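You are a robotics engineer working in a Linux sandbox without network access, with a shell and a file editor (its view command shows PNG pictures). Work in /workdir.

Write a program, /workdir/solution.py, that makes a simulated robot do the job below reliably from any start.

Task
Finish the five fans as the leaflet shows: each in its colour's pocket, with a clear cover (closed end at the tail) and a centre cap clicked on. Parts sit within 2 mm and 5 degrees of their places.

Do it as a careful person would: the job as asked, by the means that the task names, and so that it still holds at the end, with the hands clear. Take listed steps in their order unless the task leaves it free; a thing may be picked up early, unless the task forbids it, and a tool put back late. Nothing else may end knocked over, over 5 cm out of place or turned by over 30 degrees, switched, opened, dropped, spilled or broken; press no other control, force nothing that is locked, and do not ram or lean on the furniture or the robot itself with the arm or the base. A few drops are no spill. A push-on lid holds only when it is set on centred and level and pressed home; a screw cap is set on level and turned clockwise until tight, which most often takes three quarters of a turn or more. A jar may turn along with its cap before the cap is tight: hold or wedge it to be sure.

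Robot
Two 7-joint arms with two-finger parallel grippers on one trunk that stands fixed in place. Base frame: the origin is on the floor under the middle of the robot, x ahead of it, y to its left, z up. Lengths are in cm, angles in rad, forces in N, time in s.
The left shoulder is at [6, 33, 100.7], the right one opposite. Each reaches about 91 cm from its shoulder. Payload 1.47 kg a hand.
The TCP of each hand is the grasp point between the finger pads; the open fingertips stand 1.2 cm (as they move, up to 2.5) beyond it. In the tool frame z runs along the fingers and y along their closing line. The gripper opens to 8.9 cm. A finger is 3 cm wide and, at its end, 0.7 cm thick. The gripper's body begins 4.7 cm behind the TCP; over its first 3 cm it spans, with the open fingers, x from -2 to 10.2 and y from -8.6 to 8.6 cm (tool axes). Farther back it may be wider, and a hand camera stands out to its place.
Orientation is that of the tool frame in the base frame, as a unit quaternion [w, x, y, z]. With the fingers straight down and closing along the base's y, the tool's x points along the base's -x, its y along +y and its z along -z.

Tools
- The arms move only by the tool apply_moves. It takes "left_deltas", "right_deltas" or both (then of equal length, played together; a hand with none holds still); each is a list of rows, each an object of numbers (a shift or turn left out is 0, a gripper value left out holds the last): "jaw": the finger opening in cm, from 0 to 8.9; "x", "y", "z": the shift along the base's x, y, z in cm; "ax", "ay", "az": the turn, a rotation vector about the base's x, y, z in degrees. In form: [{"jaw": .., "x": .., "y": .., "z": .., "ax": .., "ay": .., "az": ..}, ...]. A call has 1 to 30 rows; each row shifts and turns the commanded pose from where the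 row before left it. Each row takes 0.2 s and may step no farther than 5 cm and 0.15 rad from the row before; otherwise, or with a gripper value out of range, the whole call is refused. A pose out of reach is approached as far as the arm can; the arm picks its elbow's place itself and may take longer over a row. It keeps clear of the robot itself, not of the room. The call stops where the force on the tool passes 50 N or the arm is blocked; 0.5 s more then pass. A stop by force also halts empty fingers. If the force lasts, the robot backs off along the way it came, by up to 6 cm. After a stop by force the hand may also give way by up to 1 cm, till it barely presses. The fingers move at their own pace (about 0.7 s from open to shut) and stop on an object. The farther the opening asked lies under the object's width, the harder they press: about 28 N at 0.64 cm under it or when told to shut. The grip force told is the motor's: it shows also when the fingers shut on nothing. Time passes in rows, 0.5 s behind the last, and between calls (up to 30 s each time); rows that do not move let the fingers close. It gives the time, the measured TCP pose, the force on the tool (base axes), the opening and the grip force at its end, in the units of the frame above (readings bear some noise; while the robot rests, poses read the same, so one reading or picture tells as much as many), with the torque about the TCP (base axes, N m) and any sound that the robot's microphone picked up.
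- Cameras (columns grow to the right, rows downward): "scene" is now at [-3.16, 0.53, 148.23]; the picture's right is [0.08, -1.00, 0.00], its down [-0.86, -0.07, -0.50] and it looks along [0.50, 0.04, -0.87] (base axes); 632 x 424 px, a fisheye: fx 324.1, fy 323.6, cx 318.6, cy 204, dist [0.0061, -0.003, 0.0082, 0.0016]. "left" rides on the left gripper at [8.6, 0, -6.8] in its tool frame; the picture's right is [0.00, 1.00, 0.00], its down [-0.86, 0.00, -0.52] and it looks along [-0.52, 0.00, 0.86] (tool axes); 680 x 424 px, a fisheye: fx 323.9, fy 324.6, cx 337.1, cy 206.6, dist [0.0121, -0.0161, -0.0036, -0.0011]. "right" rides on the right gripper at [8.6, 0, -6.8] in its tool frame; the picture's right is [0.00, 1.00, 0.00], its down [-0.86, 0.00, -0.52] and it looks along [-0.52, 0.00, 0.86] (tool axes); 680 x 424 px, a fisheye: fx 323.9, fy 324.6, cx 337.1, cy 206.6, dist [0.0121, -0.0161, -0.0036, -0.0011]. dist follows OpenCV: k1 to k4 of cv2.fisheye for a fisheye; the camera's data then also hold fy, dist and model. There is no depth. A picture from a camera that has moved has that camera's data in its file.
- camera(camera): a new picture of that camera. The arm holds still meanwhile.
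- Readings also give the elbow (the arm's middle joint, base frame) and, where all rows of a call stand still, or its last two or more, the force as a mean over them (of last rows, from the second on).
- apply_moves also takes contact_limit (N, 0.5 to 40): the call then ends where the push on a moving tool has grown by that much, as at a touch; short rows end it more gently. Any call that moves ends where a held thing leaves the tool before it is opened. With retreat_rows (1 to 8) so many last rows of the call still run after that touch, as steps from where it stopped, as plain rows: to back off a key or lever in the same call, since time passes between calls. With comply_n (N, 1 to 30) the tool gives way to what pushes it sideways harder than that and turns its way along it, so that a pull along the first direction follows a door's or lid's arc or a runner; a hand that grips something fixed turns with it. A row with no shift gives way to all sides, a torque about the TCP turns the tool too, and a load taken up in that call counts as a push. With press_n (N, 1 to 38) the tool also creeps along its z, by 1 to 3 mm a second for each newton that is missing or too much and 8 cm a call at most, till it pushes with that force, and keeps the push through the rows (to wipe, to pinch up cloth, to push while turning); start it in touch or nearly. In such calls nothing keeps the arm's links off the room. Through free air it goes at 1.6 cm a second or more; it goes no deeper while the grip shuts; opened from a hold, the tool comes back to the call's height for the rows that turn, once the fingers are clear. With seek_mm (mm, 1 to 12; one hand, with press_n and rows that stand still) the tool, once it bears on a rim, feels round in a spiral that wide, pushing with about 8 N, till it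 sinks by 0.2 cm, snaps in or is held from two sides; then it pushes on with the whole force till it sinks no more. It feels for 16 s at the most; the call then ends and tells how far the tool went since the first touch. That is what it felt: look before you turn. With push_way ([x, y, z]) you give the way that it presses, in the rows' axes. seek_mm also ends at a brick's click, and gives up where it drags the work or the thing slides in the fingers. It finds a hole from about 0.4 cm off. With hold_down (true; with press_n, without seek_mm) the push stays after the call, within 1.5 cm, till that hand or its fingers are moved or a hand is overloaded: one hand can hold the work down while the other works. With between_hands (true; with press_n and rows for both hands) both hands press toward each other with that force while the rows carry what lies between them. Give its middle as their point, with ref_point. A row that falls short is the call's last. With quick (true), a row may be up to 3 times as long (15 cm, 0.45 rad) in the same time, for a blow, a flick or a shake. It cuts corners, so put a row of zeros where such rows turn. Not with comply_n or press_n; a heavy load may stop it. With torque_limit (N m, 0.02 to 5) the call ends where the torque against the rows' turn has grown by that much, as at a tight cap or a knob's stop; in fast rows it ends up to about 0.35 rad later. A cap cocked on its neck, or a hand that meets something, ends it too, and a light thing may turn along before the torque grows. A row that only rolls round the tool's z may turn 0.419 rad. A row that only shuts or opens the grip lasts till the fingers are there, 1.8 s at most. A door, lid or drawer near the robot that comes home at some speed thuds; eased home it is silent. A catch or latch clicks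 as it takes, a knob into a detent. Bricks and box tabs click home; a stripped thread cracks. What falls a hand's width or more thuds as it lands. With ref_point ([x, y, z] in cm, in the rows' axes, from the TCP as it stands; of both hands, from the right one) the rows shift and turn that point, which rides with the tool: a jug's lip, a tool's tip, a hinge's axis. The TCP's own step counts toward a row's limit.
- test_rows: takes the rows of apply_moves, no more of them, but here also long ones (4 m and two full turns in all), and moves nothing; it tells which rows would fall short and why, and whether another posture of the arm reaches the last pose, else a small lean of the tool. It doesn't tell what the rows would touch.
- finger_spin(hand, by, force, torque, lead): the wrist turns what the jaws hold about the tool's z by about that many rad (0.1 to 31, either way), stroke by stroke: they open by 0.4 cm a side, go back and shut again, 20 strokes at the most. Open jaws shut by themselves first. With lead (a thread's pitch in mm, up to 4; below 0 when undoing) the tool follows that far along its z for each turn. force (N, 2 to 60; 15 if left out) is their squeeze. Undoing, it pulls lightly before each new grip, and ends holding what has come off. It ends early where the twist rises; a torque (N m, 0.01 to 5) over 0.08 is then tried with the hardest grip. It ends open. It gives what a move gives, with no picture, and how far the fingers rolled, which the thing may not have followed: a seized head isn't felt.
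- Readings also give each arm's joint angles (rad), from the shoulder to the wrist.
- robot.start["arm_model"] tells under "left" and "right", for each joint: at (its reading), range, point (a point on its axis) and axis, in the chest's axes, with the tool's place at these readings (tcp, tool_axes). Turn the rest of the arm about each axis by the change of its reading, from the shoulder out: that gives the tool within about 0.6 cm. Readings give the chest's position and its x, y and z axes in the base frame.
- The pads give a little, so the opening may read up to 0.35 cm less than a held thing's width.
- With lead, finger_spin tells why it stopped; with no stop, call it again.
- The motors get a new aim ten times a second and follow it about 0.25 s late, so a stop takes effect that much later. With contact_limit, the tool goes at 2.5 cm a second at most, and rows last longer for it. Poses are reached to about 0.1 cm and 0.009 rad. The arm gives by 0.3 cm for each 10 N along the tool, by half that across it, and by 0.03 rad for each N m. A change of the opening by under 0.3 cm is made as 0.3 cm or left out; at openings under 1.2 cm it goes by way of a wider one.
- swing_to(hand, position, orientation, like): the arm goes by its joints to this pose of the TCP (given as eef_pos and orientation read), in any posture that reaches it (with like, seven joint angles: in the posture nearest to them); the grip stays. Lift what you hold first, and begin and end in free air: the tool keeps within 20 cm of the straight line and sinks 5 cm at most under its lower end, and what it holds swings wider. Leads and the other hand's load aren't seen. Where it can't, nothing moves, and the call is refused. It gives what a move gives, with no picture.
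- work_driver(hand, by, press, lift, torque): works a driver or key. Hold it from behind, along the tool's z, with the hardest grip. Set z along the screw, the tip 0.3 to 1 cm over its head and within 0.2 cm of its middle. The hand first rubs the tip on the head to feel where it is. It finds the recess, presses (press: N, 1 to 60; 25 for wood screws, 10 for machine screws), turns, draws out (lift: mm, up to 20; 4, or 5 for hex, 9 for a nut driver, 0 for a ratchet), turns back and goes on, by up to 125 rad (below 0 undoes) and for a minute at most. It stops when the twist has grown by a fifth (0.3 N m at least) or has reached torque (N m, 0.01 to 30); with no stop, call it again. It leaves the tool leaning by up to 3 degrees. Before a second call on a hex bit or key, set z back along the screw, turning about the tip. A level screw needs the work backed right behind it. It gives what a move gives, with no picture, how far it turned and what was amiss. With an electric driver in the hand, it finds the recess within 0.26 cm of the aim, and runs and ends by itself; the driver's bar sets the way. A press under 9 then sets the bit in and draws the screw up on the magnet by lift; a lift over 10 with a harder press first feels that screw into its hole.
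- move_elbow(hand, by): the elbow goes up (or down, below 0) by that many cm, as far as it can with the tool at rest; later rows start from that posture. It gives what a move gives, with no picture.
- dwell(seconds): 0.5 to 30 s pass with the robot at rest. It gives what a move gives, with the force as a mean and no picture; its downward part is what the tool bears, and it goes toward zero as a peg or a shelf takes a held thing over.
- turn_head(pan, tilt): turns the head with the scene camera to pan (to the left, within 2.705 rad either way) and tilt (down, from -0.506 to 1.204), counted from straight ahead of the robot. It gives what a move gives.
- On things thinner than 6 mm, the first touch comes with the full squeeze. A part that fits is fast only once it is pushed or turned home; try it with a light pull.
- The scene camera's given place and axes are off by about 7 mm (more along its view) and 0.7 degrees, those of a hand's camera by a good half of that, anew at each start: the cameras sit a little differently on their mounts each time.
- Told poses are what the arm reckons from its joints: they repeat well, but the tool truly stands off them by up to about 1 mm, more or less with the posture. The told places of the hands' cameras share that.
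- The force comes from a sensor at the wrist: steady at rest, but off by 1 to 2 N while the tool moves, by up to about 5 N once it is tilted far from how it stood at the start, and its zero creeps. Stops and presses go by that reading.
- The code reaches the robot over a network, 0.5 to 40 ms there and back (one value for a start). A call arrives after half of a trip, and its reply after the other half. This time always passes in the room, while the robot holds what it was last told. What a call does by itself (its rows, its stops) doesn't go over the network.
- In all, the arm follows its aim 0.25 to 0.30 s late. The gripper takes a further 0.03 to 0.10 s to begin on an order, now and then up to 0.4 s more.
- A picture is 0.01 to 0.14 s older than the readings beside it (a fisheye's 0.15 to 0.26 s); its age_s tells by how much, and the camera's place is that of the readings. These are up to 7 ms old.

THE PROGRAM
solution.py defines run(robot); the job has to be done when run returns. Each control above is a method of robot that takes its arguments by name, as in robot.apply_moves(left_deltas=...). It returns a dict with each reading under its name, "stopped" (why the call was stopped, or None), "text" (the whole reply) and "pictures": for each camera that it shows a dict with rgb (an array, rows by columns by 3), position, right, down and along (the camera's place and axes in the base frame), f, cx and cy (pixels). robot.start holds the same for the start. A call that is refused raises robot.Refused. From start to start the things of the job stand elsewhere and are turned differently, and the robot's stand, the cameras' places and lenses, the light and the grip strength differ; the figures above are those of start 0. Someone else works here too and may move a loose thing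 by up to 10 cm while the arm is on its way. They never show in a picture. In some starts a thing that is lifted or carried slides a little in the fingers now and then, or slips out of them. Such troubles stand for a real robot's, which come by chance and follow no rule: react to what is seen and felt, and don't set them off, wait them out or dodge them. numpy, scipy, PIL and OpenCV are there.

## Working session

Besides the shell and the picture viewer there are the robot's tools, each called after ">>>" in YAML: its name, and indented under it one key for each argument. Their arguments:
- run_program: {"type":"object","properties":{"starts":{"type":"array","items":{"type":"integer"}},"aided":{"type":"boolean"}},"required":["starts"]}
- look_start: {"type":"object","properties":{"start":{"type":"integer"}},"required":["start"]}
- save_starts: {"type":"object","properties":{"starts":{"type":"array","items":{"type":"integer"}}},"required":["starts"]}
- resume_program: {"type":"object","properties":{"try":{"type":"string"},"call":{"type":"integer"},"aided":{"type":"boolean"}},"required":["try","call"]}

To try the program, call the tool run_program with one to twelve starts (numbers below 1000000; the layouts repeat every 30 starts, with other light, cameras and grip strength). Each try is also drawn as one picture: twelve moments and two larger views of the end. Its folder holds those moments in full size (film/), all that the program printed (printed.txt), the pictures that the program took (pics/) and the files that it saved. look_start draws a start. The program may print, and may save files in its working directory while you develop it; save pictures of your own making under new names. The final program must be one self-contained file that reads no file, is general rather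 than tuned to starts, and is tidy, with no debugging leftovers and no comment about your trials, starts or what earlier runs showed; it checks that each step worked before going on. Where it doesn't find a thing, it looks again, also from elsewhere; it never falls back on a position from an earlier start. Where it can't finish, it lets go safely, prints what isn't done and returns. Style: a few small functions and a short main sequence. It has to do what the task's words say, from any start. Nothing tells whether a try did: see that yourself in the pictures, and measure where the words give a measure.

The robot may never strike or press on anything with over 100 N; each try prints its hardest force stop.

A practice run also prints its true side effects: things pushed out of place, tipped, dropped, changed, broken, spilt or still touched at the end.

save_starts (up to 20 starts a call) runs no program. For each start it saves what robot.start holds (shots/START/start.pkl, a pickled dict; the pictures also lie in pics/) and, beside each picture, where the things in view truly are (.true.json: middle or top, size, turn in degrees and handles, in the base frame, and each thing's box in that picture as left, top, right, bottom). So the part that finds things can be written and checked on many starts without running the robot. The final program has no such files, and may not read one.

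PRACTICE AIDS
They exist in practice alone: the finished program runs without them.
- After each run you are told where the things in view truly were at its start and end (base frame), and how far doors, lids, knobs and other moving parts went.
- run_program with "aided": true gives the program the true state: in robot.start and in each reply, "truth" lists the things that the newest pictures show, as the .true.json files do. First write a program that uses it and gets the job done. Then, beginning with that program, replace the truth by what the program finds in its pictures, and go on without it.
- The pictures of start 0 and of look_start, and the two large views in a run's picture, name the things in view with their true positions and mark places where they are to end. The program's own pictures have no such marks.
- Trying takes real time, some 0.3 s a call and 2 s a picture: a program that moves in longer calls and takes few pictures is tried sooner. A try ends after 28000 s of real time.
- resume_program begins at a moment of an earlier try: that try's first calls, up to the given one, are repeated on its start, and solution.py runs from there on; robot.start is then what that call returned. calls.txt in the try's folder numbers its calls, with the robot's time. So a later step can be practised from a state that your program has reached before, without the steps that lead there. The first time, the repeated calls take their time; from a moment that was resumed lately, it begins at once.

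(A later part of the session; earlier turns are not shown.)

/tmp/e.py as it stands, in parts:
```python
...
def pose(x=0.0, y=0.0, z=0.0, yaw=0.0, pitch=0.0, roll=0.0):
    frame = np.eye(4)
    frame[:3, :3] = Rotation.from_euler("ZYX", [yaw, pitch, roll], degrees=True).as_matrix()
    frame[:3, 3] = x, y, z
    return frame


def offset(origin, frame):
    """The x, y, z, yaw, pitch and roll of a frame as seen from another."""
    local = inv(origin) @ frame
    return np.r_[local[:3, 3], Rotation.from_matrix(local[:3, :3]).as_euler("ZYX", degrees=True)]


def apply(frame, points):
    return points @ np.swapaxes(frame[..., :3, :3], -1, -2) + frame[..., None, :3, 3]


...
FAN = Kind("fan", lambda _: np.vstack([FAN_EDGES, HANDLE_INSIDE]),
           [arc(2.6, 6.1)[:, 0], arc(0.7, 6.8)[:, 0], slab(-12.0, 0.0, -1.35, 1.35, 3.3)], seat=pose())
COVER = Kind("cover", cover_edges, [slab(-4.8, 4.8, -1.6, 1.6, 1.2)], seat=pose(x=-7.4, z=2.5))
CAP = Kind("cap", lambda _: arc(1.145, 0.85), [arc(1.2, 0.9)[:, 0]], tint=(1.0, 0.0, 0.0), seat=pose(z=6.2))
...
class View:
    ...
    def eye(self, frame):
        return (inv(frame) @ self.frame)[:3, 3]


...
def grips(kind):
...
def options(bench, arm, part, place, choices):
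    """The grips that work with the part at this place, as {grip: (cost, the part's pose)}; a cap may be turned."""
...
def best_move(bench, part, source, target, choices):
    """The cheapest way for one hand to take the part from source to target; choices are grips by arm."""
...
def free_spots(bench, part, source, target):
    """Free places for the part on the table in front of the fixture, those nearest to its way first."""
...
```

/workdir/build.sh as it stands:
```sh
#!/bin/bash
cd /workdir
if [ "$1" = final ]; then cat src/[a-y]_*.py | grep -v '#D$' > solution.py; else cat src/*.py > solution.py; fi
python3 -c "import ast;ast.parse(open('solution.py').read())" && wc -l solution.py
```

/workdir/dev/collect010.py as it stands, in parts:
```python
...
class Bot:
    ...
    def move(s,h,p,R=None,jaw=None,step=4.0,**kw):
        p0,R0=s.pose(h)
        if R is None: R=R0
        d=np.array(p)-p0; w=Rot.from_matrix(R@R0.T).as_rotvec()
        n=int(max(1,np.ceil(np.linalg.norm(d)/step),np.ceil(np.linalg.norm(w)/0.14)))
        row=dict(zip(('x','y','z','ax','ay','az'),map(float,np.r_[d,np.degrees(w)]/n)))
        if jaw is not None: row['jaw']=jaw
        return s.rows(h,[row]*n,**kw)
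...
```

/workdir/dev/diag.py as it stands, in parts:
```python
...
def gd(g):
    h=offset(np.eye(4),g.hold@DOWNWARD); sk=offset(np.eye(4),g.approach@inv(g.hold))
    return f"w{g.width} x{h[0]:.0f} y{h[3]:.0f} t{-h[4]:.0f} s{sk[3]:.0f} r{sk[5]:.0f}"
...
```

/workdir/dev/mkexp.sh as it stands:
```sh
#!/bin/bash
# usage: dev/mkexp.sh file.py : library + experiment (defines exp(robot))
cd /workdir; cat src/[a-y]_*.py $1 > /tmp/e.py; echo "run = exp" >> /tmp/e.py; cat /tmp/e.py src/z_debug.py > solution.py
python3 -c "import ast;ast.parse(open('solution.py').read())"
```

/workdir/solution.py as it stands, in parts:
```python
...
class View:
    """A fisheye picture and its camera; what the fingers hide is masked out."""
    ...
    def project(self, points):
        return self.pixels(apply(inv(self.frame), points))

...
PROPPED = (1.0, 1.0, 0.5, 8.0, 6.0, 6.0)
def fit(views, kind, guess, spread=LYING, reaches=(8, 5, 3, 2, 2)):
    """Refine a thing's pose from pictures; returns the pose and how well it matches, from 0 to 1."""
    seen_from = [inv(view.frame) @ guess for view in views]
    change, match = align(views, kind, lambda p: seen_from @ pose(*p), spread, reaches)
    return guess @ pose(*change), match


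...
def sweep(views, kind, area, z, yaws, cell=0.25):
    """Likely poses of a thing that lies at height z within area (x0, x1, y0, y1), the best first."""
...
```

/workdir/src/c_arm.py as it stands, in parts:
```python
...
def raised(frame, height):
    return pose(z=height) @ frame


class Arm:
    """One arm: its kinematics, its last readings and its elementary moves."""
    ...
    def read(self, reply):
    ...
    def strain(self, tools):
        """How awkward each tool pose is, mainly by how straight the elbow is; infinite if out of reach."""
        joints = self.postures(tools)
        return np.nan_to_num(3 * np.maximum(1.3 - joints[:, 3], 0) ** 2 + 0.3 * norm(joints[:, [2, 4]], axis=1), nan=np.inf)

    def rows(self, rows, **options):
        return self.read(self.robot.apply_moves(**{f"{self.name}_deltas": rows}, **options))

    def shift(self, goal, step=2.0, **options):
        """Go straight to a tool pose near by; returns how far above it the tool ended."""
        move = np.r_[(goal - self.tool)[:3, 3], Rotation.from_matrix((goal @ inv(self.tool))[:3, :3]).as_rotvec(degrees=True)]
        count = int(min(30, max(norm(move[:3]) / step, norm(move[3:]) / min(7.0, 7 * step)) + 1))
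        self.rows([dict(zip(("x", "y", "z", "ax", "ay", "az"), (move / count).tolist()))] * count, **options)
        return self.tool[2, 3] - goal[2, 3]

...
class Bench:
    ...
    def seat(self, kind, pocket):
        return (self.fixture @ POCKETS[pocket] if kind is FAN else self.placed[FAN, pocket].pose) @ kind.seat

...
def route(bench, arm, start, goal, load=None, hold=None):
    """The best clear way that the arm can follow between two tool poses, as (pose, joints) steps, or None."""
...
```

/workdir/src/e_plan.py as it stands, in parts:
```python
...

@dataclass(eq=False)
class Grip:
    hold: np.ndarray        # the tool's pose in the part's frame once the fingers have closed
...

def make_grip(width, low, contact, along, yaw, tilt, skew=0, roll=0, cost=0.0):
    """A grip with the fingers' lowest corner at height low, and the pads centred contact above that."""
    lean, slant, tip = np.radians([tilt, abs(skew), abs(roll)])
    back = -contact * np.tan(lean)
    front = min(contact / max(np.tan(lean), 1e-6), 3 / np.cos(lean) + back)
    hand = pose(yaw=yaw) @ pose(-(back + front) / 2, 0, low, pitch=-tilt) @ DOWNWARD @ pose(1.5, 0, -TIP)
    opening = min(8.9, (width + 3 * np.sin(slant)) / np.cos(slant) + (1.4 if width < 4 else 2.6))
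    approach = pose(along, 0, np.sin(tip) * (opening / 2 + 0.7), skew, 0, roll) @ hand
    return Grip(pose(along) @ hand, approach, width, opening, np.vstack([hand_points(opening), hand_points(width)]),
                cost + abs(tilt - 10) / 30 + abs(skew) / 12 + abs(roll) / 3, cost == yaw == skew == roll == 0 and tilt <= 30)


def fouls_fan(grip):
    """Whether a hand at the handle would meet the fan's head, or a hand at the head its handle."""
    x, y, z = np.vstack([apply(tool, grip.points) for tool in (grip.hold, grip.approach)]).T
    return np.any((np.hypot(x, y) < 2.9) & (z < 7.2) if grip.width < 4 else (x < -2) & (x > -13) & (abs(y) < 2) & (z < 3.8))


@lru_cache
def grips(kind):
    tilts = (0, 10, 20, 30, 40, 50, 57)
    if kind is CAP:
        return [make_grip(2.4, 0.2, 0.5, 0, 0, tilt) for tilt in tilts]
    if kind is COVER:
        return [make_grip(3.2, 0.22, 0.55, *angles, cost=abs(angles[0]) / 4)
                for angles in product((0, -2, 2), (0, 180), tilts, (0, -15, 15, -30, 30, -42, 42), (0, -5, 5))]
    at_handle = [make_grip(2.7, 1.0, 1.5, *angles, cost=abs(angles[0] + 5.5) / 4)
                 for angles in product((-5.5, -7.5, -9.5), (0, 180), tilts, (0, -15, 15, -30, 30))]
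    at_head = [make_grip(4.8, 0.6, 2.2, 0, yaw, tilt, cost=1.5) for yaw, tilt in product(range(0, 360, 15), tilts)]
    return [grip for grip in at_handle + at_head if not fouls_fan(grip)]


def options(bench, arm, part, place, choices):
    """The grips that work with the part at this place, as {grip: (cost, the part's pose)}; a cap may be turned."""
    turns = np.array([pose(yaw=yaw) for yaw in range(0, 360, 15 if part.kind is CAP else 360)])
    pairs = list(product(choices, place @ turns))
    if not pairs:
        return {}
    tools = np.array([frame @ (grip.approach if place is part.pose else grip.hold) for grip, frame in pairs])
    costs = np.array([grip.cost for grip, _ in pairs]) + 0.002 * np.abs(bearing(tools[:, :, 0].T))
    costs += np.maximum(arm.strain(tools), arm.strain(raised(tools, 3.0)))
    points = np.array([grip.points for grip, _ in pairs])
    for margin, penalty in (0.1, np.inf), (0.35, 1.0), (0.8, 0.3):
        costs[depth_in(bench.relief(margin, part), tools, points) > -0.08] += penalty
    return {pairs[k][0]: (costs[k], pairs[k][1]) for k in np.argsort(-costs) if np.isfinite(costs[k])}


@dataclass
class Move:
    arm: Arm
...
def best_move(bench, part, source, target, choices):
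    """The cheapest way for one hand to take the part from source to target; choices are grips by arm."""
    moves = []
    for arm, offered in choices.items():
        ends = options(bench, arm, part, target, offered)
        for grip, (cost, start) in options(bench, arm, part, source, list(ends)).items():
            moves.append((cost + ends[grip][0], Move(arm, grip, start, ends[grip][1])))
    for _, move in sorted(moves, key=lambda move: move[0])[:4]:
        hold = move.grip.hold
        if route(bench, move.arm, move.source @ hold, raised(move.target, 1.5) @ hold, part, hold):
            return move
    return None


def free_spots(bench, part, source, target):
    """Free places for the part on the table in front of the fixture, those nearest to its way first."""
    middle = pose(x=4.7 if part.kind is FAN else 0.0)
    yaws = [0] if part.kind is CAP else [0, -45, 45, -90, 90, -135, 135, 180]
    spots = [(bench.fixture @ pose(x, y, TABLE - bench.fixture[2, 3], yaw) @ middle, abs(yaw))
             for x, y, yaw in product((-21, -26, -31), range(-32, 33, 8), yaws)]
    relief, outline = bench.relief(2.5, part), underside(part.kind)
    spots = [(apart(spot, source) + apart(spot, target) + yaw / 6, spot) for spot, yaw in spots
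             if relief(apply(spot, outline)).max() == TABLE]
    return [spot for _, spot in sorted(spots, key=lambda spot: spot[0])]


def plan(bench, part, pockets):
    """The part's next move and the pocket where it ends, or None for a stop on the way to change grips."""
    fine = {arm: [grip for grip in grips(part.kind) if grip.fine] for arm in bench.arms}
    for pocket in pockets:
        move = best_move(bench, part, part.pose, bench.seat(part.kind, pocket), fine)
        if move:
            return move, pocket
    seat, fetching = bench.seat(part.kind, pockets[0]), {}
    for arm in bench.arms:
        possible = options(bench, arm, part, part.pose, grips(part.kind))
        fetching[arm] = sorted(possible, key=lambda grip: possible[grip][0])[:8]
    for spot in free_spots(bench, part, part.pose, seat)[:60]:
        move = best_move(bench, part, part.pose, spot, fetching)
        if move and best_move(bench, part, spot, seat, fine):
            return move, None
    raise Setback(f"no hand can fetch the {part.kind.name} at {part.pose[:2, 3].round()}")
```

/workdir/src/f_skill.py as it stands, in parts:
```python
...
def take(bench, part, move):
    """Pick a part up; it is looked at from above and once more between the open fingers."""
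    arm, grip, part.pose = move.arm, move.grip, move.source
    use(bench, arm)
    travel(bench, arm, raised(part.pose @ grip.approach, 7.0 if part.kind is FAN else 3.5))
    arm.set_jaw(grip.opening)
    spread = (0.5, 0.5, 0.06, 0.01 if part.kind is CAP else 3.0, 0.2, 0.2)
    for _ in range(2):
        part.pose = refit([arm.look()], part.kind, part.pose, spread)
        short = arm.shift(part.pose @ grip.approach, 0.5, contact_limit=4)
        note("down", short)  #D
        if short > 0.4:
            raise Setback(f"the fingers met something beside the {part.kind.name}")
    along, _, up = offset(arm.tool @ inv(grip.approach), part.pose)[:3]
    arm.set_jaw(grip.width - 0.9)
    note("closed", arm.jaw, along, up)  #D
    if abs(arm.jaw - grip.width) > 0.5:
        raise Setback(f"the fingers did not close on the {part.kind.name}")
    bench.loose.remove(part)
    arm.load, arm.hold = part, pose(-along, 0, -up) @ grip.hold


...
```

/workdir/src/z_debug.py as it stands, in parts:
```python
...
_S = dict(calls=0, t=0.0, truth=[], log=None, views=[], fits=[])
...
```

```bash
cd /workdir && python3 - <<'E'
s=open('src/e_plan.py').read()
s=s.replace('''def make_grip(width, low, contact, along, yaw, tilt, skew=0, roll=0, cost=0.0):''','''def make_grip(width, low, contact, along, yaw, tilt, skew=0, roll=0, cost=0.0, play=1.4):''')
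s=s.replace('''/ np.cos(slant) + (1.4 if width < 4 else 2.6))''','''/ np.cos(slant) + play)''')
s=s.replace('''        return [make_grip(2.4, 0.2, 0.5, 0, 0, tilt) for tilt in tilts]''','''        return [make_grip(2.4, 0.2, 0.5, 0, 0, tilt, cost=1.4 - play, play=play) for tilt in tilts for play in (1.4, 0.7)]''')
s=s.replace('''    at_head = [make_grip(4.8, 0.6, 2.2, 0, yaw, tilt, cost=1.5) for yaw, tilt in product(range(0, 360, 15), tilts)]''','''    at_head = [make_grip(5.1, 3.7, 1.7, 0, yaw, tilt, cost=1.5) for yaw, tilt in product(range(0, 360, 10), tilts)]''')
a=s.index('def fouls_fan'); b=s.index('@lru_cache')
s=s[:a]+'''def fouls_head(grip):
    """Whether a hand at a fan's handle would meet its head."""
    x, y, z = np.vstack([apply(tool, grip.points) for tool in (grip.hold, grip.approach)]).T
    return np.any((np.hypot(x, y) < 2.9) & (z < 7.2))


'''+s[b:]
s=s.replace("return [grip for grip in at_handle + at_head if not fouls_fan(grip)]","return [grip for grip in at_handle if not fouls_head(grip)] + at_head")
s=s.replace("range(0, 360, 15 if part.kind is CAP else 360)","range(0, 360, 5 if part.kind is CAP else 360)")
s=s.replace('''    costs += np.maximum(arm.strain(tools), arm.strain(raised(tools, 3.0)))
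    points''','''    points''')
s=s.replace('''+= penalty
''','''+= penalty
    left = np.isfinite(costs) & (norm(tools[:, :2, 3] - 22 * tools[:, :2, 2] - arm.shoulder[:2], axis=1) < 74)
    costs[~left] = np.inf
    if left.any():
        costs[left] += np.maximum(arm.strain(tools[left]), arm.strain(raised(tools[left], 3.0)))
''')
s=s.replace('''for x, y, yaw in product((-21, -26, -31), range(-32, 33, 8), yaws)]''','''for x, y, yaw in product((-31, -26, -21, -12, -3), range(-48, 49, 8), yaws)]''')
s=s.replace("[:60]:\n        move = best_move","[:200]:\n        move = best_move")
open('src/e_plan.py','w').write(s)
E
./build.sh; (python3 dev/plantest.py 1 7 10 12 26 4 8 23 > /tmp/p1.txt 2>&1 &  python3 dev/plantest.py 11 16 17 3 14 13 20 22 > /tmp/p2.txt 2>&1; wait); cat /tmp/p1.txt /tmp/p2.txt
```

```text
1042 solution.py
1 [63.3 12. ] L1t10 L3t10 L4t10 L2t10 L>t30H L0t10 | L0t10 R1t10 R2t10 R3t10 FAIL no hand can fetch the cover at [ 81. -19.] | L0t10 R1t20 R>t40 R2t10 R3t10 R4t10 | 13s
7 [68.3  2. ] L1t10 L3t10 L4t10 L2t10 FAIL no hand can fetch the fan at [95. 34.] | R1t10 R2t10 R3t10 R4t10 | R1t20 R2t10 R3t10 R4t10 | 11s
10 [68.3 -3. ] L1t10 L3t10 L4t20 L2t10 L>t40H L0t10 | R0t10 R1t10 R2t10 R3t10 FAIL no hand can fetch the cover at [ 78. -33.] | R0t20 R1t10 R2t10 R3t10 R>t40 R4t10 | 14s
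12 [68.3  2. ] L1t10 L3t-0 L4t10 L2t10 L>t40H L0t10 | R0t10 R1t10 R2t10 R3t10 FAIL no hand can fetch the cover at [ 78. -28.] | L0t10 R1t20 R2t10 R3t10 R4t20 | 12s
26 [63.3 -8. ] R1t10 L3t10 L4t20 L2t10 L>t30H L0t10 | R0t10 R1t10 R2t10 R3t10 R4t10 | R0t10 R1t10 R2t10 R3t10 R4t10 | 3s
4 [63.3  2. ] R1t10 L3t10 L4t10 L>t10H L2t10 L0t10 | L0t10 R1t10 R2t10 R3t10 R4t10 | L0t20 R1t10 R2t10 R3t10 R4t10 | 3s
8 [63.3 -8. ] R1t10 L3t10 L4t20 L2t10 L0t10 | R0t10 R1t10 R2t10 R3t10 R4t20 | R0t10 R1t10 R2t10 R3t10 R4t10 | 3s
23 [63.3 12. ] L1t10 L3t10 L4t10 L2t10 L0t10 | L0t10 R1t10 R2t10 R3t10 R4t30 | L0t10 R1t20 R2t10 R3t10 R4t30 | 3s
11 [68.3  2. ] L1t10 L3t10 L4t10 L>t10H L2t10 L0t10 | R0t10 R1t10 R2t10 R3t10 FAIL no hand can fetch the cover at [ 81. -28.] | R0t30 R1t20 R2t10 R3t10 R>t57 R4t10 | 14s
16 [68.3  2. ] L1t10 L3t10 L>t10H L4t10 L2t10 L>t20H L0t10 | R0t10 R1t10 R2t10 R3t10 FAIL no hand can fetch the cover at [ 78. -28.] | R0t30 R1t20 R2t10 R3t10 R>t50 R4t10 | 14s
17 [68.3 -3. ] L1t10 L3t10 L4t20 L>t20H L2t10 L0t20 | R0t10 R1t10 R2t10 R3t10 R>t10r-5 R4t10 | R0t20 R1t10 R2t10 R3t10 R4t30 | 7s
3 [68.3  2. ] L1t10 L3t10 L4t10 L>t10H L2t10 L0t10 | R0t10 R1t10 R2t10 R3t10 FAIL no hand can fetch the cover at [ 87. -28.] | R0t30 NOROUTE R1t20 R2t10 R3t10 R4t30 | 12s
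14 [63.3  7. ] L1t10 L3t10 L4t10 L2t10 L0t10 | R0t10 R1t10 R2t10 R3t10 FAIL no hand can fetch the cover at [ 85. -22.] | L0t20 R1t10 R2t10 R3t10 R4t30 | 10s
13 [63.3 -3. ] L1t10 L3t10 L>t10 L4t10 L2t10 L>t20H L0t10 | R0t10 R1t10 R2t10 R3t10 R4t10 | R0t10 R1t20 R2t10 R3t10 R>t57 R4t10 | 5s
20 [68.3 12. ] L1t10 L3t10 L4t10 L2t10 L0t10 | R1t20 R2t10 R3t10 R4t10 FAIL no hand can fetch the cover at [ 78. -18.] | L0t10 R1t30 R2t20 R3t10 R4t30 | 14s
22 [68.3  2. ] L1t10 L3t10 L4t10 L>t10H L2t10 L0t10 | R0t20 R1t10 R2t10 R3t10 FAIL no hand can fetch the cover at [ 79. -30.] | L0t10 R1t20 R2t10 R3t10 R4t10 | 11s
```

```bash
cd /workdir && cat >> dev/diag.py <<'E'
    fetching={}; seat=b.seat(kind,4 if kind is not FAN else 0); fine={arm:[g for g in grips(kind) if g.fine] for arm in b.arms}
    for arm in b.arms:
        possible=options(b,arm,part,part.pose,grips(kind)); fetching[arm]=sorted(possible,key=lambda g:possible[g][0])[:8]
        print(arm.name,[(gd(g),round(possible[g][0],1)) for g in fetching[arm]])
    for spot in free_spots(b,part,part.pose,seat)[:200:25]:
        print(offset(np.eye(4),spot)[:4],[len(options(b,arm,part,spot,fetching[arm])) for arm in b.arms], bool(best_move(b,part,part.pose,spot,fetching)), bool(best_move(b,part,spot,seat,fine)))
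E
python3 dev/diag.py 7,f,95,34 16,c,80,-30 3,c,87,-28 | cut -c1-330 | grep -v "^    w"
```

```text
== 7,f,95,34 F [68.3  2. ] part [ 94.82  34.37  74.   -59.  ] leaf [90.7  2. ] tray [ 66.3 -30.2]
left dist 88.8 reach 4 4 clear 4
right unreachable 111.47294420908582
left [('w2.7 x-8 y-0 t57 s30 r0', np.float64(5.9)), ('w2.7 x-10 y-0 t50 s30 r0', np.float64(6.0)), ('w2.7 x-10 y-0 t57 s30 r0', np.float64(6.0)), ('w2.7 x-8 y-0 t50 s30 r0', np.float64(6.0))]
right []
[70. 34. 74.  0.] [4, 0] False True
[ 50.62  30.68  74.   -45.  ] [4, 0] False True
[59.62 53.32 74.   45.  ] [4, 0] False True
[ 47.3  37.3  74.  -90. ] [4, 0] False True
[ 40.62   6.68  74.   -45.  ] [0, 0] False True
[ 37.3  29.3  74.  -90. ] [4, 0] False True
[ 37.3   5.3  74.  -90. ] [4, 0] False True
[ 43.98  53.32  74.   135.  ] [4, 0] False True
== 16,c,80,-30 F [68.3  2. ] part [ 78.3 -28.1  74.4  92. ] leaf [90.7  2. ] tray [ 66.3 -30.2]
left unreachable 94.66173996393685
right dist 72.5 reach 365 364 clear 273
left []
right [('w3.2 x-0 y0 t10 s0 r-5', np.float64(2.3)), ('w3.2 x0 y180 t10 s0 r-5', np.float64(2.4)), ('w3.2 x0 y180 t-0 s0 r-5', np.float64(2.6)), ('w3.2 x0 y0 t-0 s0 r-5', np.float64(2.6)), ('w3.2 x-0 y-0 t20 s0 r-5', np.float64(2.8)), ('w3.2 x2 y0 t10 s0 r-5', np.float64(2.8)), ('w3.2 x-2 y0 t10 s0 r-5', np.float64(2.8)), ('w3.2 
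[ 42.3 -22.   74.    0. ] [0, 8] False True
[ 42.3 -14.   74.   90. ] [0, 8] False True
[ 42.3 -14.   74.  135. ] [0, 8] False True
[ 42.3 -22.   74.  180. ] [0, 8] False True
[  37.3   -6.    74.  -135. ] [0, 3] False True
[ 37.3   2.   74.  135. ] [0, 8] False True
[56.3 34.  74.   0. ] [0, 0] False True
[ 65.3  26.   74.  180. ] [0, 0] False False
== 3,c,87,-28 F [68.3  2. ] part [ 87.  -27.5  74.   84. ] leaf [90.7  2. ] tray [ 66.3 -30.2]
left unreachable 101.0781692998048
right dist 81.2 reach 54 54 clear 50
left []
right [('w3.2 x-1 y-0 t50 s-30 r0', np.float64(5.0)), ('w3.2 x-1 y-0 t57 s-30 r0', np.float64(5.1)), ('w3.2 x-1 y-0 t40 s-42 r0', np.float64(5.2)), ('w3.2 x-1 y-0 t50 s-42 r0', np.float64(5.3)), ('w3.2 x-1 y-0 t57 s-42 r0', np.float64(5.5)), ('w3.2 x1 y-0 t50 s-30 r0', np.float64(5.5)), ('w3.2 x-3 y-0 t50 s-30 r0', np.float64(5.
[ 65.3 -46.   74.    0. ] [0, 8] False True
[ 42.3 -22.   74.  -90. ] [0, 8] False True
[ 42.3 -14.   74.  135. ] [0, 8] False True
[37.3 -6.  74.  90. ] [0, 8] False True
[37.3  2.  74.  90. ] [0, 8] False True
[  37.3    2.    74.  -135. ] [0, 0] False True
[ 37.3 -46.   74.  135. ] [0, 8] False True
[ 65.3  34.   74.  -90. ] [0, 0] False True
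```

```bash
cd /workdir && python3 - <<'E'
s=open('src/e_plan.py').read()
s=s.replace('''        hold = move.grip.hold
        if route(bench, move.arm, move.source @ hold, raised(move.target, 1.5) @ hold, part, hold):''','''        hold = move.grip.hold
        if route(bench, move.arm, move.source @ move.grip.approach, raised(move.target, 1.5) @ hold, part, hold):''')
s=s.replace('''        return [make_grip(3.2, 0.22, 0.55, *angles, cost=abs(angles[0]) / 4)
                for angles in product((0, -2, 2), (0, 180), tilts, (0, -15, 15, -30, 30, -42, 42), (0, -5, 5))]''','''        return [make_grip(3.2, 0.22, 0.55, *angles, cost=abs(angles[0]) / 4, play=play) for *angles, play
                in product((0, -2, 2), (0, 180), tilts, (0, -15, 15, -30, 30, -42, 42), (0, -5, 5), (1.4, 0.7))]''')
s=s.replace("cost=1.4 - play, play=play","play=play")
s=s.replace("cost + abs(tilt - 10) / 30 + abs(skew) / 12 + abs(roll) / 3,","cost + abs(tilt - 10) / 30 + abs(skew) / 12 + abs(roll) / 3 + 1.4 - play,")
open('src/e_plan.py','w').write(s)
E
./build.sh; (python3 dev/plantest.py $(seq 0 14) > /tmp/p1.txt 2>&1 &  python3 dev/plantest.py $(seq 15 29) > /tmp/p2.txt 2>&1; wait); cat /tmp/p1.txt /tmp/p2.txt | sed 's/t10//g'
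```

```text
1042 solution.py
0 [63.3  7. ] L1 L3 L4t-0 L2 L0 | R0 R1 R2 R3 R>r5 L4 | L0 R1 R2 R3 R4t30 | 5s
1 [63.3 12. ] L1 L3 L4 L2 L>t30H L0 | L0 R1 R2 R3 R>t40s-15 L4 | L0 R1t20 R>t40 R2 R3 R4 | 6s
2 [63.3 -3. ] R1 L3 L4 L2 L0 | L0 R1 R2 R3 R4 | R0 R1 R2 R3 R4t20 | 4s
3 [68.3  2. ] L1 L3 L4 L>H L2 L0 | R0 R1 R2 R3 R>t50s-30 R4 | R0t30 NOROUTE R1t20 R2 R3 R4t30 | 5s
4 [63.3  2. ] R1 L3 L4 L>H L2 L0 | L0 R1 R2 R3 R4 | L0t20 R1 R2 R3 R4 | 4s
5 [68.3  7. ] L1 L3 L4 L2 L0t20 | L0t-0 R1 R2 R3 R4 | L0t30 R1t20 R2 R3 R4 | 4s
6 [68.3 -3. ] L1 L3 L>H L4t20 L2 L>t20H L0 | R0 R1 R2 R3 R>t40 R4 | R0t20 R1t20 R2 R3 R4 | 5s
7 [68.3  2. ] L1 L3 L4 L2 L>t50s30 L0 | R0 R1 R2 R3 R>t50 R4 | L0t20 R1t20 R2 R3 R4 | 5s
8 [63.3 -8. ] R1 L3 L4t20 L2 L0 | R0 R1 R2 R3 R4t20 | R0 R1 R2 R3 R4 | 4s
9 [68.3  2. ] L1 L3 L4 L2 L0t20 | R0 R1 R2 R3 R4 | L0 R1t20 R2 R3 R4 | 4s
10 [68.3 -3. ] L1 L3 L4t20 L2 L>t40H L0 | R0 R1 R2 R3 R>s-15 R4 | R0t20 R1 R2 R3 R>t40 R4 | 6s
11 [68.3  2. ] L1 L3 L4 L>H L2 L0 | R0 R1 R2 R3 R>t20s-30 R4 | R0t30 R1t20 R2 R3 R>t57 R4 | 6s
12 [68.3  2. ] L1 L3t-0 L4 L2 L>t40H L0 | R0 R1 R2 R3 R>r-5 R4 | L0 R1t20 R2 R3 R4t20 | 5s
13 [63.3 -3. ] L1 L3 L> L4 L2 L>t20H L0 | R0 R1 R2 R3 R4 | R0 R1t20 R2 R3 R>t57 R4 | 6s
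14 [63.3  7. ] L1 L3 L4 L2 L0 | R0 R1 R2 R3 R>t40s-15 R4 | L0t20 R1 R2 R3 R4t30 | 4s
15 [68.3  2. ] L1 L3 L4 L>H L2 L0 | R0 R1 R2 R3 R>t50 R4 | R0t30 R1t20 R2 R3 R4 | 5s
16 [68.3  2. ] L1 L3 L>H L4 L2 L>t20H L0 | R0 R1 R2 R3 R>r-5 R4 | R0t30 R1t20 R2 R3 R>t50 R4 | 6s
17 [68.3 -3. ] L1 L3 L4t20 L>t20H L2 L0t20 | R0 R1 R2 R3 R>r-5 R4 | R0t20 R1 R2 R3 R4t30 | 4s
18 [63.3  7. ] L1 L3 L> L4 L2 L0t30 | R0 R1 R2 R3 R>r5 L4 | L0 R1t20 R2 R3 R4 | 5s
19 [68.3  2. ] L1 L3 L>H L4 L2 L0t20 | R0 R1 R2 R3 | R0t30 R1t20 R2 R3 R4t30 | 4s
20 [68.3 12. ] L1 L3 L4 L2 L0 | L0t-0 R1t20 R2 R3 R>r-5 L4 | L0 R1t30 R2t20 R3 R4t30 | 4s
21 [63.3  7. ] L1 L3 L4 L2 L0 | R0 R1 R2 R3 R4 | L0 R1 R2 R3 R4 | 4s
22 [68.3  2. ] L1 L3 L4 L>H L2 L0 | R0t20 R1 R2 R3 R>s15 R4 | L0 R1t20 R2 R3 R4 | 5s
23 [63.3 12. ] L1 L3 L4 L2 L0 | L0 R1 R2 R3 R4t30 | L0 R1t20 R2 R3 R4t30 | 4s
24 [63.3  7. ] L1 L3 L4 L2 L0 | L0 R>r5 L1 R2 R3 R4 | L0 R1 R2 R3 R4t20 | 5s
25 [68.3 12. ] L1 L3 L4t20 L2 L0t30 | L0t-0 R1t20 R2 R3 R>r-5 L4 | L0 R1t30 R2t20 R3 R4 | 4s
26 [63.3 -8. ] R1 L3 L4t20 L2 L>t30H L0 | R0 R1 R2 R3 R4 | R0 R1 R2 R3 R4 | 4s
27 [63.3  2. ] L1 L3 L4t-0 L2 L0 | R0 R1 R2 R3 R4 | R0t20 R1 R2 R3 R4 | 4s
28 [68.3  2. ] L1 L3 L4 L2t-0 L0t20 | L0 R1 R2 R3 R>r-5 R4 | L0 R1t20 R2 R3 R4t30 | 5s
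29 [63.3  2. ] L1 L3 L4 L2 L0 | L0 R1 R2 R3 R4 | R0t20 R1 R2 R3 R4t30 | 4s
```

```bash
cd /workdir && python3 - <<'E'
s=open('src/e_plan.py').read()
s=s.replace('''        hold = move.grip.hold
        if route(bench, move.arm, move.source @ move.grip.approach, raised(move.target, 1.5) @ hold, part, hold):
''','''        arm, start, hold = move.arm, move.source @ move.grip.approach, move.grip.hold
        if (route(bench, arm, start, raised(move.target, 1.5) @ hold, part, hold)
                and route(bench, arm, arm.tool, raised(start, HOVER[part.kind]))):
''')
s=s.replace('''@dataclass(eq=False)
class Grip:''','''HOVER = {FAN: 7.0, COVER: 3.5, CAP: 3.5}    # how far above its grip the hand stops to look


@dataclass(eq=False)
class Grip:''')
open('src/e_plan.py','w').write(s)
s=open('src/f_skill.py').read()
s=s.replace("7.0 if part.kind is FAN else 3.5","HOVER[part.kind]")
open('src/f_skill.py','w').write(s)
E
cat > /tmp/x.py <<'E'
def tr(robot,near):
    T=robot.camera(camera='left')['truth']; t=min([t for t in T if 'unfin' in t['name']],key=lambda t:abs(t['centre'][1]-near)+abs(t['centre'][0]-58))
    return t['centre'],t['yaw'],t['tilt']
def exp(robot):
    a=Arm(robot,'left'); T0=raised(a.tool,0.12); a.shift(T0); print(a.tool[:3,3],tr(robot,-.5))
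    for d in [(1,0),(-1,0),(0,1),(0,-1)]:
        for k in range(1,9):
            r=a.rows([dict(x=d[0]*.07,y=d[1]*.07)]+[{}]*2)
            print(d,(a.tool-T0)[:3,3],r['left_force'],tr(robot,-.5))
            if norm(r['left_force'][:2])>5: break
        a.shift(T0,.2)
E
dev/mkexp.sh /tmp/x.py; cat start0/pics/000_scene.json | head -c 1500; ls shots/0/pics; python3 -c "
import json;d=json.load(open('shots/0/pics/000_scene.true.json'));print(type(d), d.keys() if isinstance(d,dict) else '');print((d['things'] if isinstance(d,dict) else d)[0])"
```

```text
{"position": [-3.16, 0.53, 148.23], "right": [0.0754, -0.9972, 0.0], "down": [-0.8648, -0.0654, -0.4978], "along": [0.4964, 0.0375, -0.8673], "f": 324.1, "cx": 318.6, "cy": 204.0, "fy": 323.6, "dist": [0.0061, -0.003, 0.0082, 0.0016], "model": "fisheye", "age_s": 0.186}000_left.json
000_left.png
000_left.true.json
000_right.json
000_right.png
000_right.true.json
000_scene.json
000_scene.png
000_scene.true.json
<class 'dict'> dict_keys(['time_s', 'things'])
{'name': 'unfinished fan', 'centre': [72.3, 42.5, 77.4], 'size': [5.2, 14.6, 6.8], 'yaw': 78.0, 'tilt': 0, 'foot_top_z': [74.0, 80.8], 'box': [198, 90, 231, 127]}
```

>>> resume_program:
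  try: "014_start0"
  call: 166
  aided: true

```text
start 0: the program ran to its end; ended at 239 s after 54 calls; force stops 0; side effects: cv fan green is still touched; picture: runs/017_start0/film.png
truly, at the start (base frame, cm): unfinished fan middle [72.3, 42.5, 77.4], turned 78.0 degrees; unfinished fan middle [51.7, 32.7, 77.4], turned -90.0 degrees; unfinished fan middle [74.1, 33.6, 77.4], turned -90.0 degrees; unfinished fan middle [52.1, 43.6, 77.4], turned -81.0 degrees; unfinished fan middle [65.2, 54.7, 77.4], turned -79.0 degrees; handle cover middle [49.3, -23.1, 75.0], turned 3.0 degrees; centre cap middle [34.9, -29.6, 74.4], turned 51.0 degrees; handle cover middle [55.3, -23.1, 75.0], turned -2.0 degrees; centre cap middle [49.0, -41.1, 74.4], turned -68.0 degrees; handle cover middle [61.3, -23.1, 75.0], turned 1.0 degrees; centre cap middle [58.5, -40.3, 74.4], turned -146.0 degrees; handle cover middle [67.3, -23.1, 75.0], turned -4.0 degrees; centre cap middle [68.6, -38.3, 74.4], turned 66.0 degrees; handle cover middle [74.0, -24.2, 75.0], turned 169.0 degrees; centre cap middle [89.1, -30.0, 74.4], turned -25.0 degrees
truly, at the end (base frame, cm): unfinished fan middle [72.3, 42.5, 77.4], turned 78.0 degrees; unfinished fan middle [37.5, 14.9, 77.4], turned -90.0 degrees; unfinished fan middle [74.1, 33.6, 77.4], turned -90.0 degrees; unfinished fan middle [58.6, -0.6, 78.6], turned -90.0 degrees; handle cover middle [49.3, -23.1, 75.0], turned 3.0 degrees; centre cap middle [34.9, -29.6, 74.4], turned 51.0 degrees; handle cover middle [55.3, -23.1, 75.0], turned -2.0 degrees; centre cap middle [49.0, -41.1, 74.4], turned -68.0 degrees; handle cover middle [61.3, -23.1, 75.0], turned 1.0 degrees; centre cap middle [58.5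, -40.3, 74.4], turned -146.0 degrees; handle cover middle [67.3, -23.1, 75.0], turned -4.0 degrees; centre cap middle [68.6, -38.3, 74.4], turned 66.0 degrees; handle cover middle [74.0, -24.2, 75.0], turned 169.0 degrees; centre cap middle [89.1, -30.0, 74.4], turned -25.0 degrees; flat parts tray middle [61.3, -25.2, 74.4], turned -90.0 degrees; fan finishing leaflet middle [86.2, 6.6, 87.3], turned -90.0 degrees
[57.48 -0.48 78.98] ([58.6, -0.5, 78.7], -90.0, 1)
(1, 0) [ 0.    0.02 -0.02] [-1.2, -0.4, -1.5] ([58.6, -0.5, 78.6], -90.0, 1)
(1, 0) [0.01 0.01 0.  ] [-2.6, -0.3, -1.8] ([58.7, -0.5, 78.6], -90.0, 1)
(1, 0) [ 0.01 -0.01 -0.05] [-5.1, 0.5, -0.6] ([58.7, -0.5, 78.6], -90.0, 1)
(-1, 0) [ 0.    0.02 -0.04] [-2.5, -0.5, -2.3] ([58.6, -0.5, 78.6], -90.0, 1)
(-1, 0) [ 0.    0.02 -0.04] [-2.7, -0.5, -2.4] ([58.6, -0.5, 78.6], -90.0, 1)
(-1, 0) [-0.01  0.02  0.02] [-0.8, -0.3, -1.7] ([58.6, -0.5, 78.6], -90.0, 1)
(-1, 0) [-0.06  0.01  0.06] [0.1, -0.5, -1.6] ([58.5, -0.5, 78.7], -90.0, 1)
(-1, 0) [-0.15  0.03  0.01] [0.3, -0.4, -1.9] ([58.5, -0.5, 78.7], -90.0, 1)
(-1, 0) [-0.16  0.03  0.03] [2.6, -0.4, -1.0] ([58.5, -0.5, 78.7], -90.0, 1)
(-1, 0) [-0.16  0.03  0.02] [2.6, -0.3, -1.1] ([58.5, -0.5, 78.7], -90.0, 1)
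(-1, 0) [-0.18  0.04  0.05] [4.5, -1.0, -2.0] ([58.5, -0.4, 78.7], -90.0, 2)
(0, 1) [-0.13  0.02  0.01] [3.5, -1.0, -1.8] ([58.5, -0.5, 78.7], -90.0, 1)
(0, 1) [-0.13  0.03  0.01] [3.5, -2.0, -1.8] ([58.5, -0.5, 78.7], -90.0, 1)
(0, 1) [-0.13  0.04  0.02] [3.8, -3.0, -2.3] ([58.5, -0.5, 78.7], -90.0, 1)
(0, 1) [-0.13  0.05  0.02] [3.7, -3.1, -2.3] ([58.5, -0.4, 78.7], -90.0, 1)
(0, 1) [-0.14  0.06  0.03] [4.1, -4.3, -2.9] ([58.5, -0.4, 78.7], -90.0, 1)
(0, -1) [-0.11  0.03 -0.03] [-0.1, -2.8, -1.4] ([58.5, -0.5, 78.6], -90.0, 0)
(0, -1) [-0.11  0.02 -0.03] [0.6, -2.7, -1.1] ([58.5, -0.5, 78.6], -90.0, 0)
(0, -1) [-0.11  0.02 -0.03] [0.6, -2.7, -1.0] ([58.5, -0.5, 78.6], -90.0, 0)
(0, -1) [-0.04  0.   -0.03] [0.2, -1.2, -1.9] ([58.6, -0.5, 78.6], -90.0, 0)
(0, -1) [-0.04  0.   -0.01] [0.1, -0.8, -1.7] ([58.6, -0.5, 78.6], -90.0, 0)
(0, -1) [ 0.   -0.11 -0.04] [-0.1, 0.7, -1.7] ([58.6, -0.6, 78.6], -90.0, 0)
(0, -1) [ 0.   -0.12 -0.04] [0.0, 1.3, -1.8] ([58.6, -0.6, 78.6], -90.0, 0)
(0, -1) [ 0.   -0.12 -0.02] [-0.4, 2.4, -2.1] ([58.6, -0.6, 78.6], -90.0, 1)
```

```bash
cd /workdir && cat > /tmp/x.py <<'E'
def tr(robot,near):
    T=robot.camera(camera='left')['truth']; t=min([t for t in T if 'unfin' in t['name']],key=lambda t:abs(t['centre'][1]-near)+abs(t['centre'][0]-58))
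    return t['centre'],t['yaw'],t['tilt']
def exp(robot):
    a=Arm(robot,'left'); T0=pose(-.075,-.045,-.09)@a.tool
    for d in [(0,0),(.2,0),(-.2,0),(0,.2),(0,-.2),(.2,.2),(-.2,.2),(-.2,-.2),(.2,-.2),(0,.35)]:
        a.shift(raised(a.tool,1.5)); a.shift(pose(*d,1.3)@T0,.3); t0=_S['t']
        s=a.shift(pose(*d,0.0)@T0,.1,contact_limit=5); r=a.robot.dwell(seconds=.5)
        print(d,'short %.2f'%s,r['left_force'],r['left_wrist_torque'],tr(robot,-.5))
        for k in range(2):
            if a.tool[2,3]-T0[2,3]<.15: break
            r=a.rows([{}]*3,press_n=8,seek_mm=4,push_way=[0,0,-1])
            print('     ',(a.tool-T0)[:3,3],r['left_force'],tr(robot,-.5),'%.0fs'%(_S['t']-t0),[l[:130] for l in r['text'].split('\n') if not l.startswith(('left','right','time','chest','head','stops'))])
E
dev/mkexp.sh /tmp/x.py
```

```text
(no output)
```

>>> resume_program:
  try: "014_start0"
  call: 166
  aided: true

```text
start 0: the program ran to its end; ended at 323 s after 66 calls; force stops 0; side effects: cv fan green is still touched; picture: runs/018_start0/film.png
truly, at the start (base frame, cm): unfinished fan middle [72.3, 42.5, 77.4], turned 78.0 degrees; unfinished fan middle [51.7, 32.7, 77.4], turned -90.0 degrees; unfinished fan middle [74.1, 33.6, 77.4], turned -90.0 degrees; unfinished fan middle [52.1, 43.6, 77.4], turned -81.0 degrees; unfinished fan middle [65.2, 54.7, 77.4], turned -79.0 degrees; handle cover middle [49.3, -23.1, 75.0], turned 3.0 degrees; centre cap middle [34.9, -29.6, 74.4], turned 51.0 degrees; handle cover middle [55.3, -23.1, 75.0], turned -2.0 degrees; centre cap middle [49.0, -41.1, 74.4], turned -68.0 degrees; handle cover middle [61.3, -23.1, 75.0], turned 1.0 degrees; centre cap middle [58.5, -40.3, 74.4], turned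 -146.0 degrees; handle cover middle [67.3, -23.1, 75.0], turned -4.0 degrees; centre cap middle [68.6, -38.3, 74.4], turned 66.0 degrees; handle cover middle [74.0, -24.2, 75.0], turned 169.0 degrees; centre cap middle [89.1, -30.0, 74.4], turned -25.0 degrees
truly, at the end (base frame, cm): unfinished fan middle [72.3, 42.5, 77.4], turned 78.0 degrees; unfinished fan middle [37.5, 14.9, 77.4], turned -90.0 degrees; unfinished fan middle [74.1, 33.6, 77.4], turned -90.0 degrees; unfinished fan middle [58.7, -0.5, 78.4], turned -90.0 degrees; handle cover middle [49.3, -23.1, 75.0], turned 3.0 degrees; centre cap middle [34.9, -29.6, 74.4], turned 51.0 degrees; handle cover middle [55.3, -23.1, 75.0], turned -2.0 degrees; centre cap middle [49.0, -41.1, 74.4], turned -68.0 degrees; handle cover middle [61.3, -23.1, 75.0], turned 1.0 degrees; centre cap middle [58.5, -40.3, 74.4], turned -146.0 degrees; handle cover middle [67.3, -23.1, 75.0], turned -4.0 degrees; centre cap middle [68.6, -38.3, 74.4], turned 66.0 degrees; handle cover middle [74.0, -24.2, 75.0], turned 169.0 degrees; centre cap middle [89.1, -30.0, 74.4], turned -25.0 degrees; flat parts tray middle [61.3, -25.2, 74.4], turned -90.0 degrees; fan finishing leaflet middle [86.2, 6.6, 87.3], turned -90.0 degrees
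2, 0) short 0.29 [4.6, -0.1, -0.5] [0.05, -0.04, -0.07] ([58.4, -0.5, 78.8], -90.0, 3)
      [ 0.18 -0.02 -0.07] [0.4, -0.2, -0.4] ([58.7, -0.6, 78.4], -90.0, 0) 12s ['the left tool went since the first touch: [0.23, -0.04, -0.32]', 'stopped in row 3 (left hand): it sank and bears again, or is held from two sides; the commanded pose is now the measured one']
(0, 0.2) short 0.14 [0.0, -2.7, 1.7] [-0.12, 0.28, 0.07] ([58.5, -0.5, 78.7], -90.0, 2)
(0, -0.2) short 0.59 [0.1, 2.3, -2.0] [0.16, 0.06, -0.14] ([58.5, -0.6, 79.2], -90.0, 2)
      [ 0.05  0.02 -0.1 ] [0.2, 0.5, -1.6] ([58.5, -0.5, 78.4], -90.0, 0) 13s ['the left tool went since the first touch: [-0.02, 0.08, -0.31]', 'stopped in row 3 (left hand): it sank and bears again, or is held from two sides; the commanded pose is now the measured one']
(0.2, 0.2) short 0.21 [-2.1, -2.5, 1.3] [-0.02, -0.04, 0.04] ([58.6, -0.5, 78.8], -90.0, 2)
      [ 0.07 -0.06 -0.26] [2.5, 7.3, 8.0] ([58.5, -0.6, 78.4], -90.0, 1) 22s ['the left tool went since the first touch: [-0.06, -0.15, -0.22]']
(-0.2, 0.2) short 0.57 [2.5, -0.6, 0.1] [0.03, -0.11, -0.04] ([58.2, -0.5, 79.2], -91.0, 1)
      [ 0.1  -0.01 -0.31] [-0.1, 0.3, 1.5] ([58.5, -0.5, 78.4], -90.0, 0) 13s ['the left tool went since the first touch: [0.33, -0.08, -0.88]', 'stopped in row 3 (left hand): it sank and bears again, or is held from two sides; the commanded pose is now the measured one']
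(-0.2, -0.2) short 0.59 [0.8, 0.4, -0.3] [0.01, 0.01, -0.03] ([58.3, -0.7, 79.3], -90.0, 0)
      [ 0.11 -0.03 -0.33] [-0.8, 0.8, 0.6] ([58.6, -0.6, 78.4], -90.0, 0) 8s ['the left tool went since the first touch: [0.22, 0.19, -0.9]', 'stopped in row 3 (left hand): it sank and bears again, or is held from two sides; the commanded pose is now the measured one']
(0.2, -0.2) short 0.36 [-0.1, 2.3, 0.4] [0.08, 0.04, -0.02] ([58.8, -0.7, 79.2], -90.0, 1)
      [ 0.18  0.02 -0.37] [-0.2, -0.2, -0.2] ([58.7, -0.5, 78.4], -90.0, 0) 7s ['the left tool went since the first touch: [-0.1, 0.17, -0.76]', 'stopped in row 3 (left hand): it sank and bears again, or is held from two sides; the commanded pose is now the measured one']
(0, 0.35) short 0.54 [0.0, -0.4, 0.2] [0.12, -0.05, -0.02] ([58.6, -0.2, 79.3], -90.0, 0)
      [ 0.17  0.07 -0.38] [0.3, -0.5, 0.0] ([58.7, -0.5, 78.4], -90.0, 0) 7s ['the left tool went since the first touch: [0.04, -0.23, -0.9]', 'stopped in row 3 (left hand): it sank and bears again, or is held from two sides; the commanded pose is now the measured one']
```

```bash
cd /workdir && ./build.sh && ls runs/014_start0/pics | head -8 && cat > dev/rv.py <<'E'
# load the views of a run: V[call] = View
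import sys,pickle,json,glob,os
exec(open('/workdir/solution.py').read()); _S['log']=sys.stdout
from PIL import Image
def load(run):
    D=pickle.load(open(f'/workdir/runs/{run}/dbg.pkl','rb')); V={}; TR={}
    fs=sorted(f for f in glob.glob(f'/workdir/runs/{run}/pics/*.png') if 'scene' not in f and not os.path.basename(f).startswith('000'))
    assert len(fs)==len(D['views']),(len(fs),len(D['views']))
    class L(dict):
        def __missing__(s,c):
            f,(call,name,mount,tool,jaw,truth)=idx[c]
            p=json.load(open(f[:-4]+'.json')); p['rgb']=np.array(Image.open(f).convert('RGB')); v=View(p,mount,tool,jaw); v.tool=tool; v.truth=truth; v.file=f; s[c]=v; return v
    idx={r[0]:(f,r) for f,r in zip(fs,D['views'])}
    V=L(); V.calls=list(idx); return V,D['fits']
def draw(v,things=(),scale=1):
    im=cv2.resize(np.uint8(v.rgb)[...,::-1].copy(),None,fx=scale,fy=scale,interpolation=cv2.INTER_CUBIC)
    for k,T in things:
        for p in v.project(apply(T,k.edges(v.eye(T))[:,0])): cv2.circle(im,np.int32(np.round((p+.5)*scale-.5)).tolist(),1,(0,0,255),-1)
    return im
def mont(ims,path,cols=2):
    while len(ims)%cols: ims=ims+[ims[0]*0]
    cv2.imwrite(path,np.vstack([np.hstack(ims[i:i+cols]) for i in range(0,len(ims),cols)]))
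E
python3 - <<'E'
exec(open('dev/rv.py').read())
V,F=load('014_start0'); cs=[c for c in V.calls if 128<c<147]; print(cs)
T=pose(42.25,14.89,74)
print([fit([V[c]],FAN,T)[1] for c in cs],fit([V[c] for c in cs],FAN,T,PROPPED)[1])
print([offset(T,g)[:4] for g in sweep([V[c] for c in cs],FAN,(17,57,-5,35),74.2,np.arange(0,360,4))[:4]])
mont([draw(V[c],[(FAN,T)]) for c in cs],'v/a.png')
E
```

```text
1046 solution.py
000_left.json
000_left.png
000_right.json
000_right.png
000_scene.json
000_scene.png
006_scene.json
006_scene.png
[140, 143, 146]
[np.float64(0.9923076923076923), np.float64(0.946969696969697), np.float64(0.9230769230769231)] 0.9497354497354498
[array([0.  , 0.11, 0.2 , 8.  ]), array([ -0.25,   0.11,   0.2 , 176.  ]), array([ -0.25,   0.11,   0.2 , 156.  ]), array([  -0.25,    0.11,    0.2 , -136.  ])]
```

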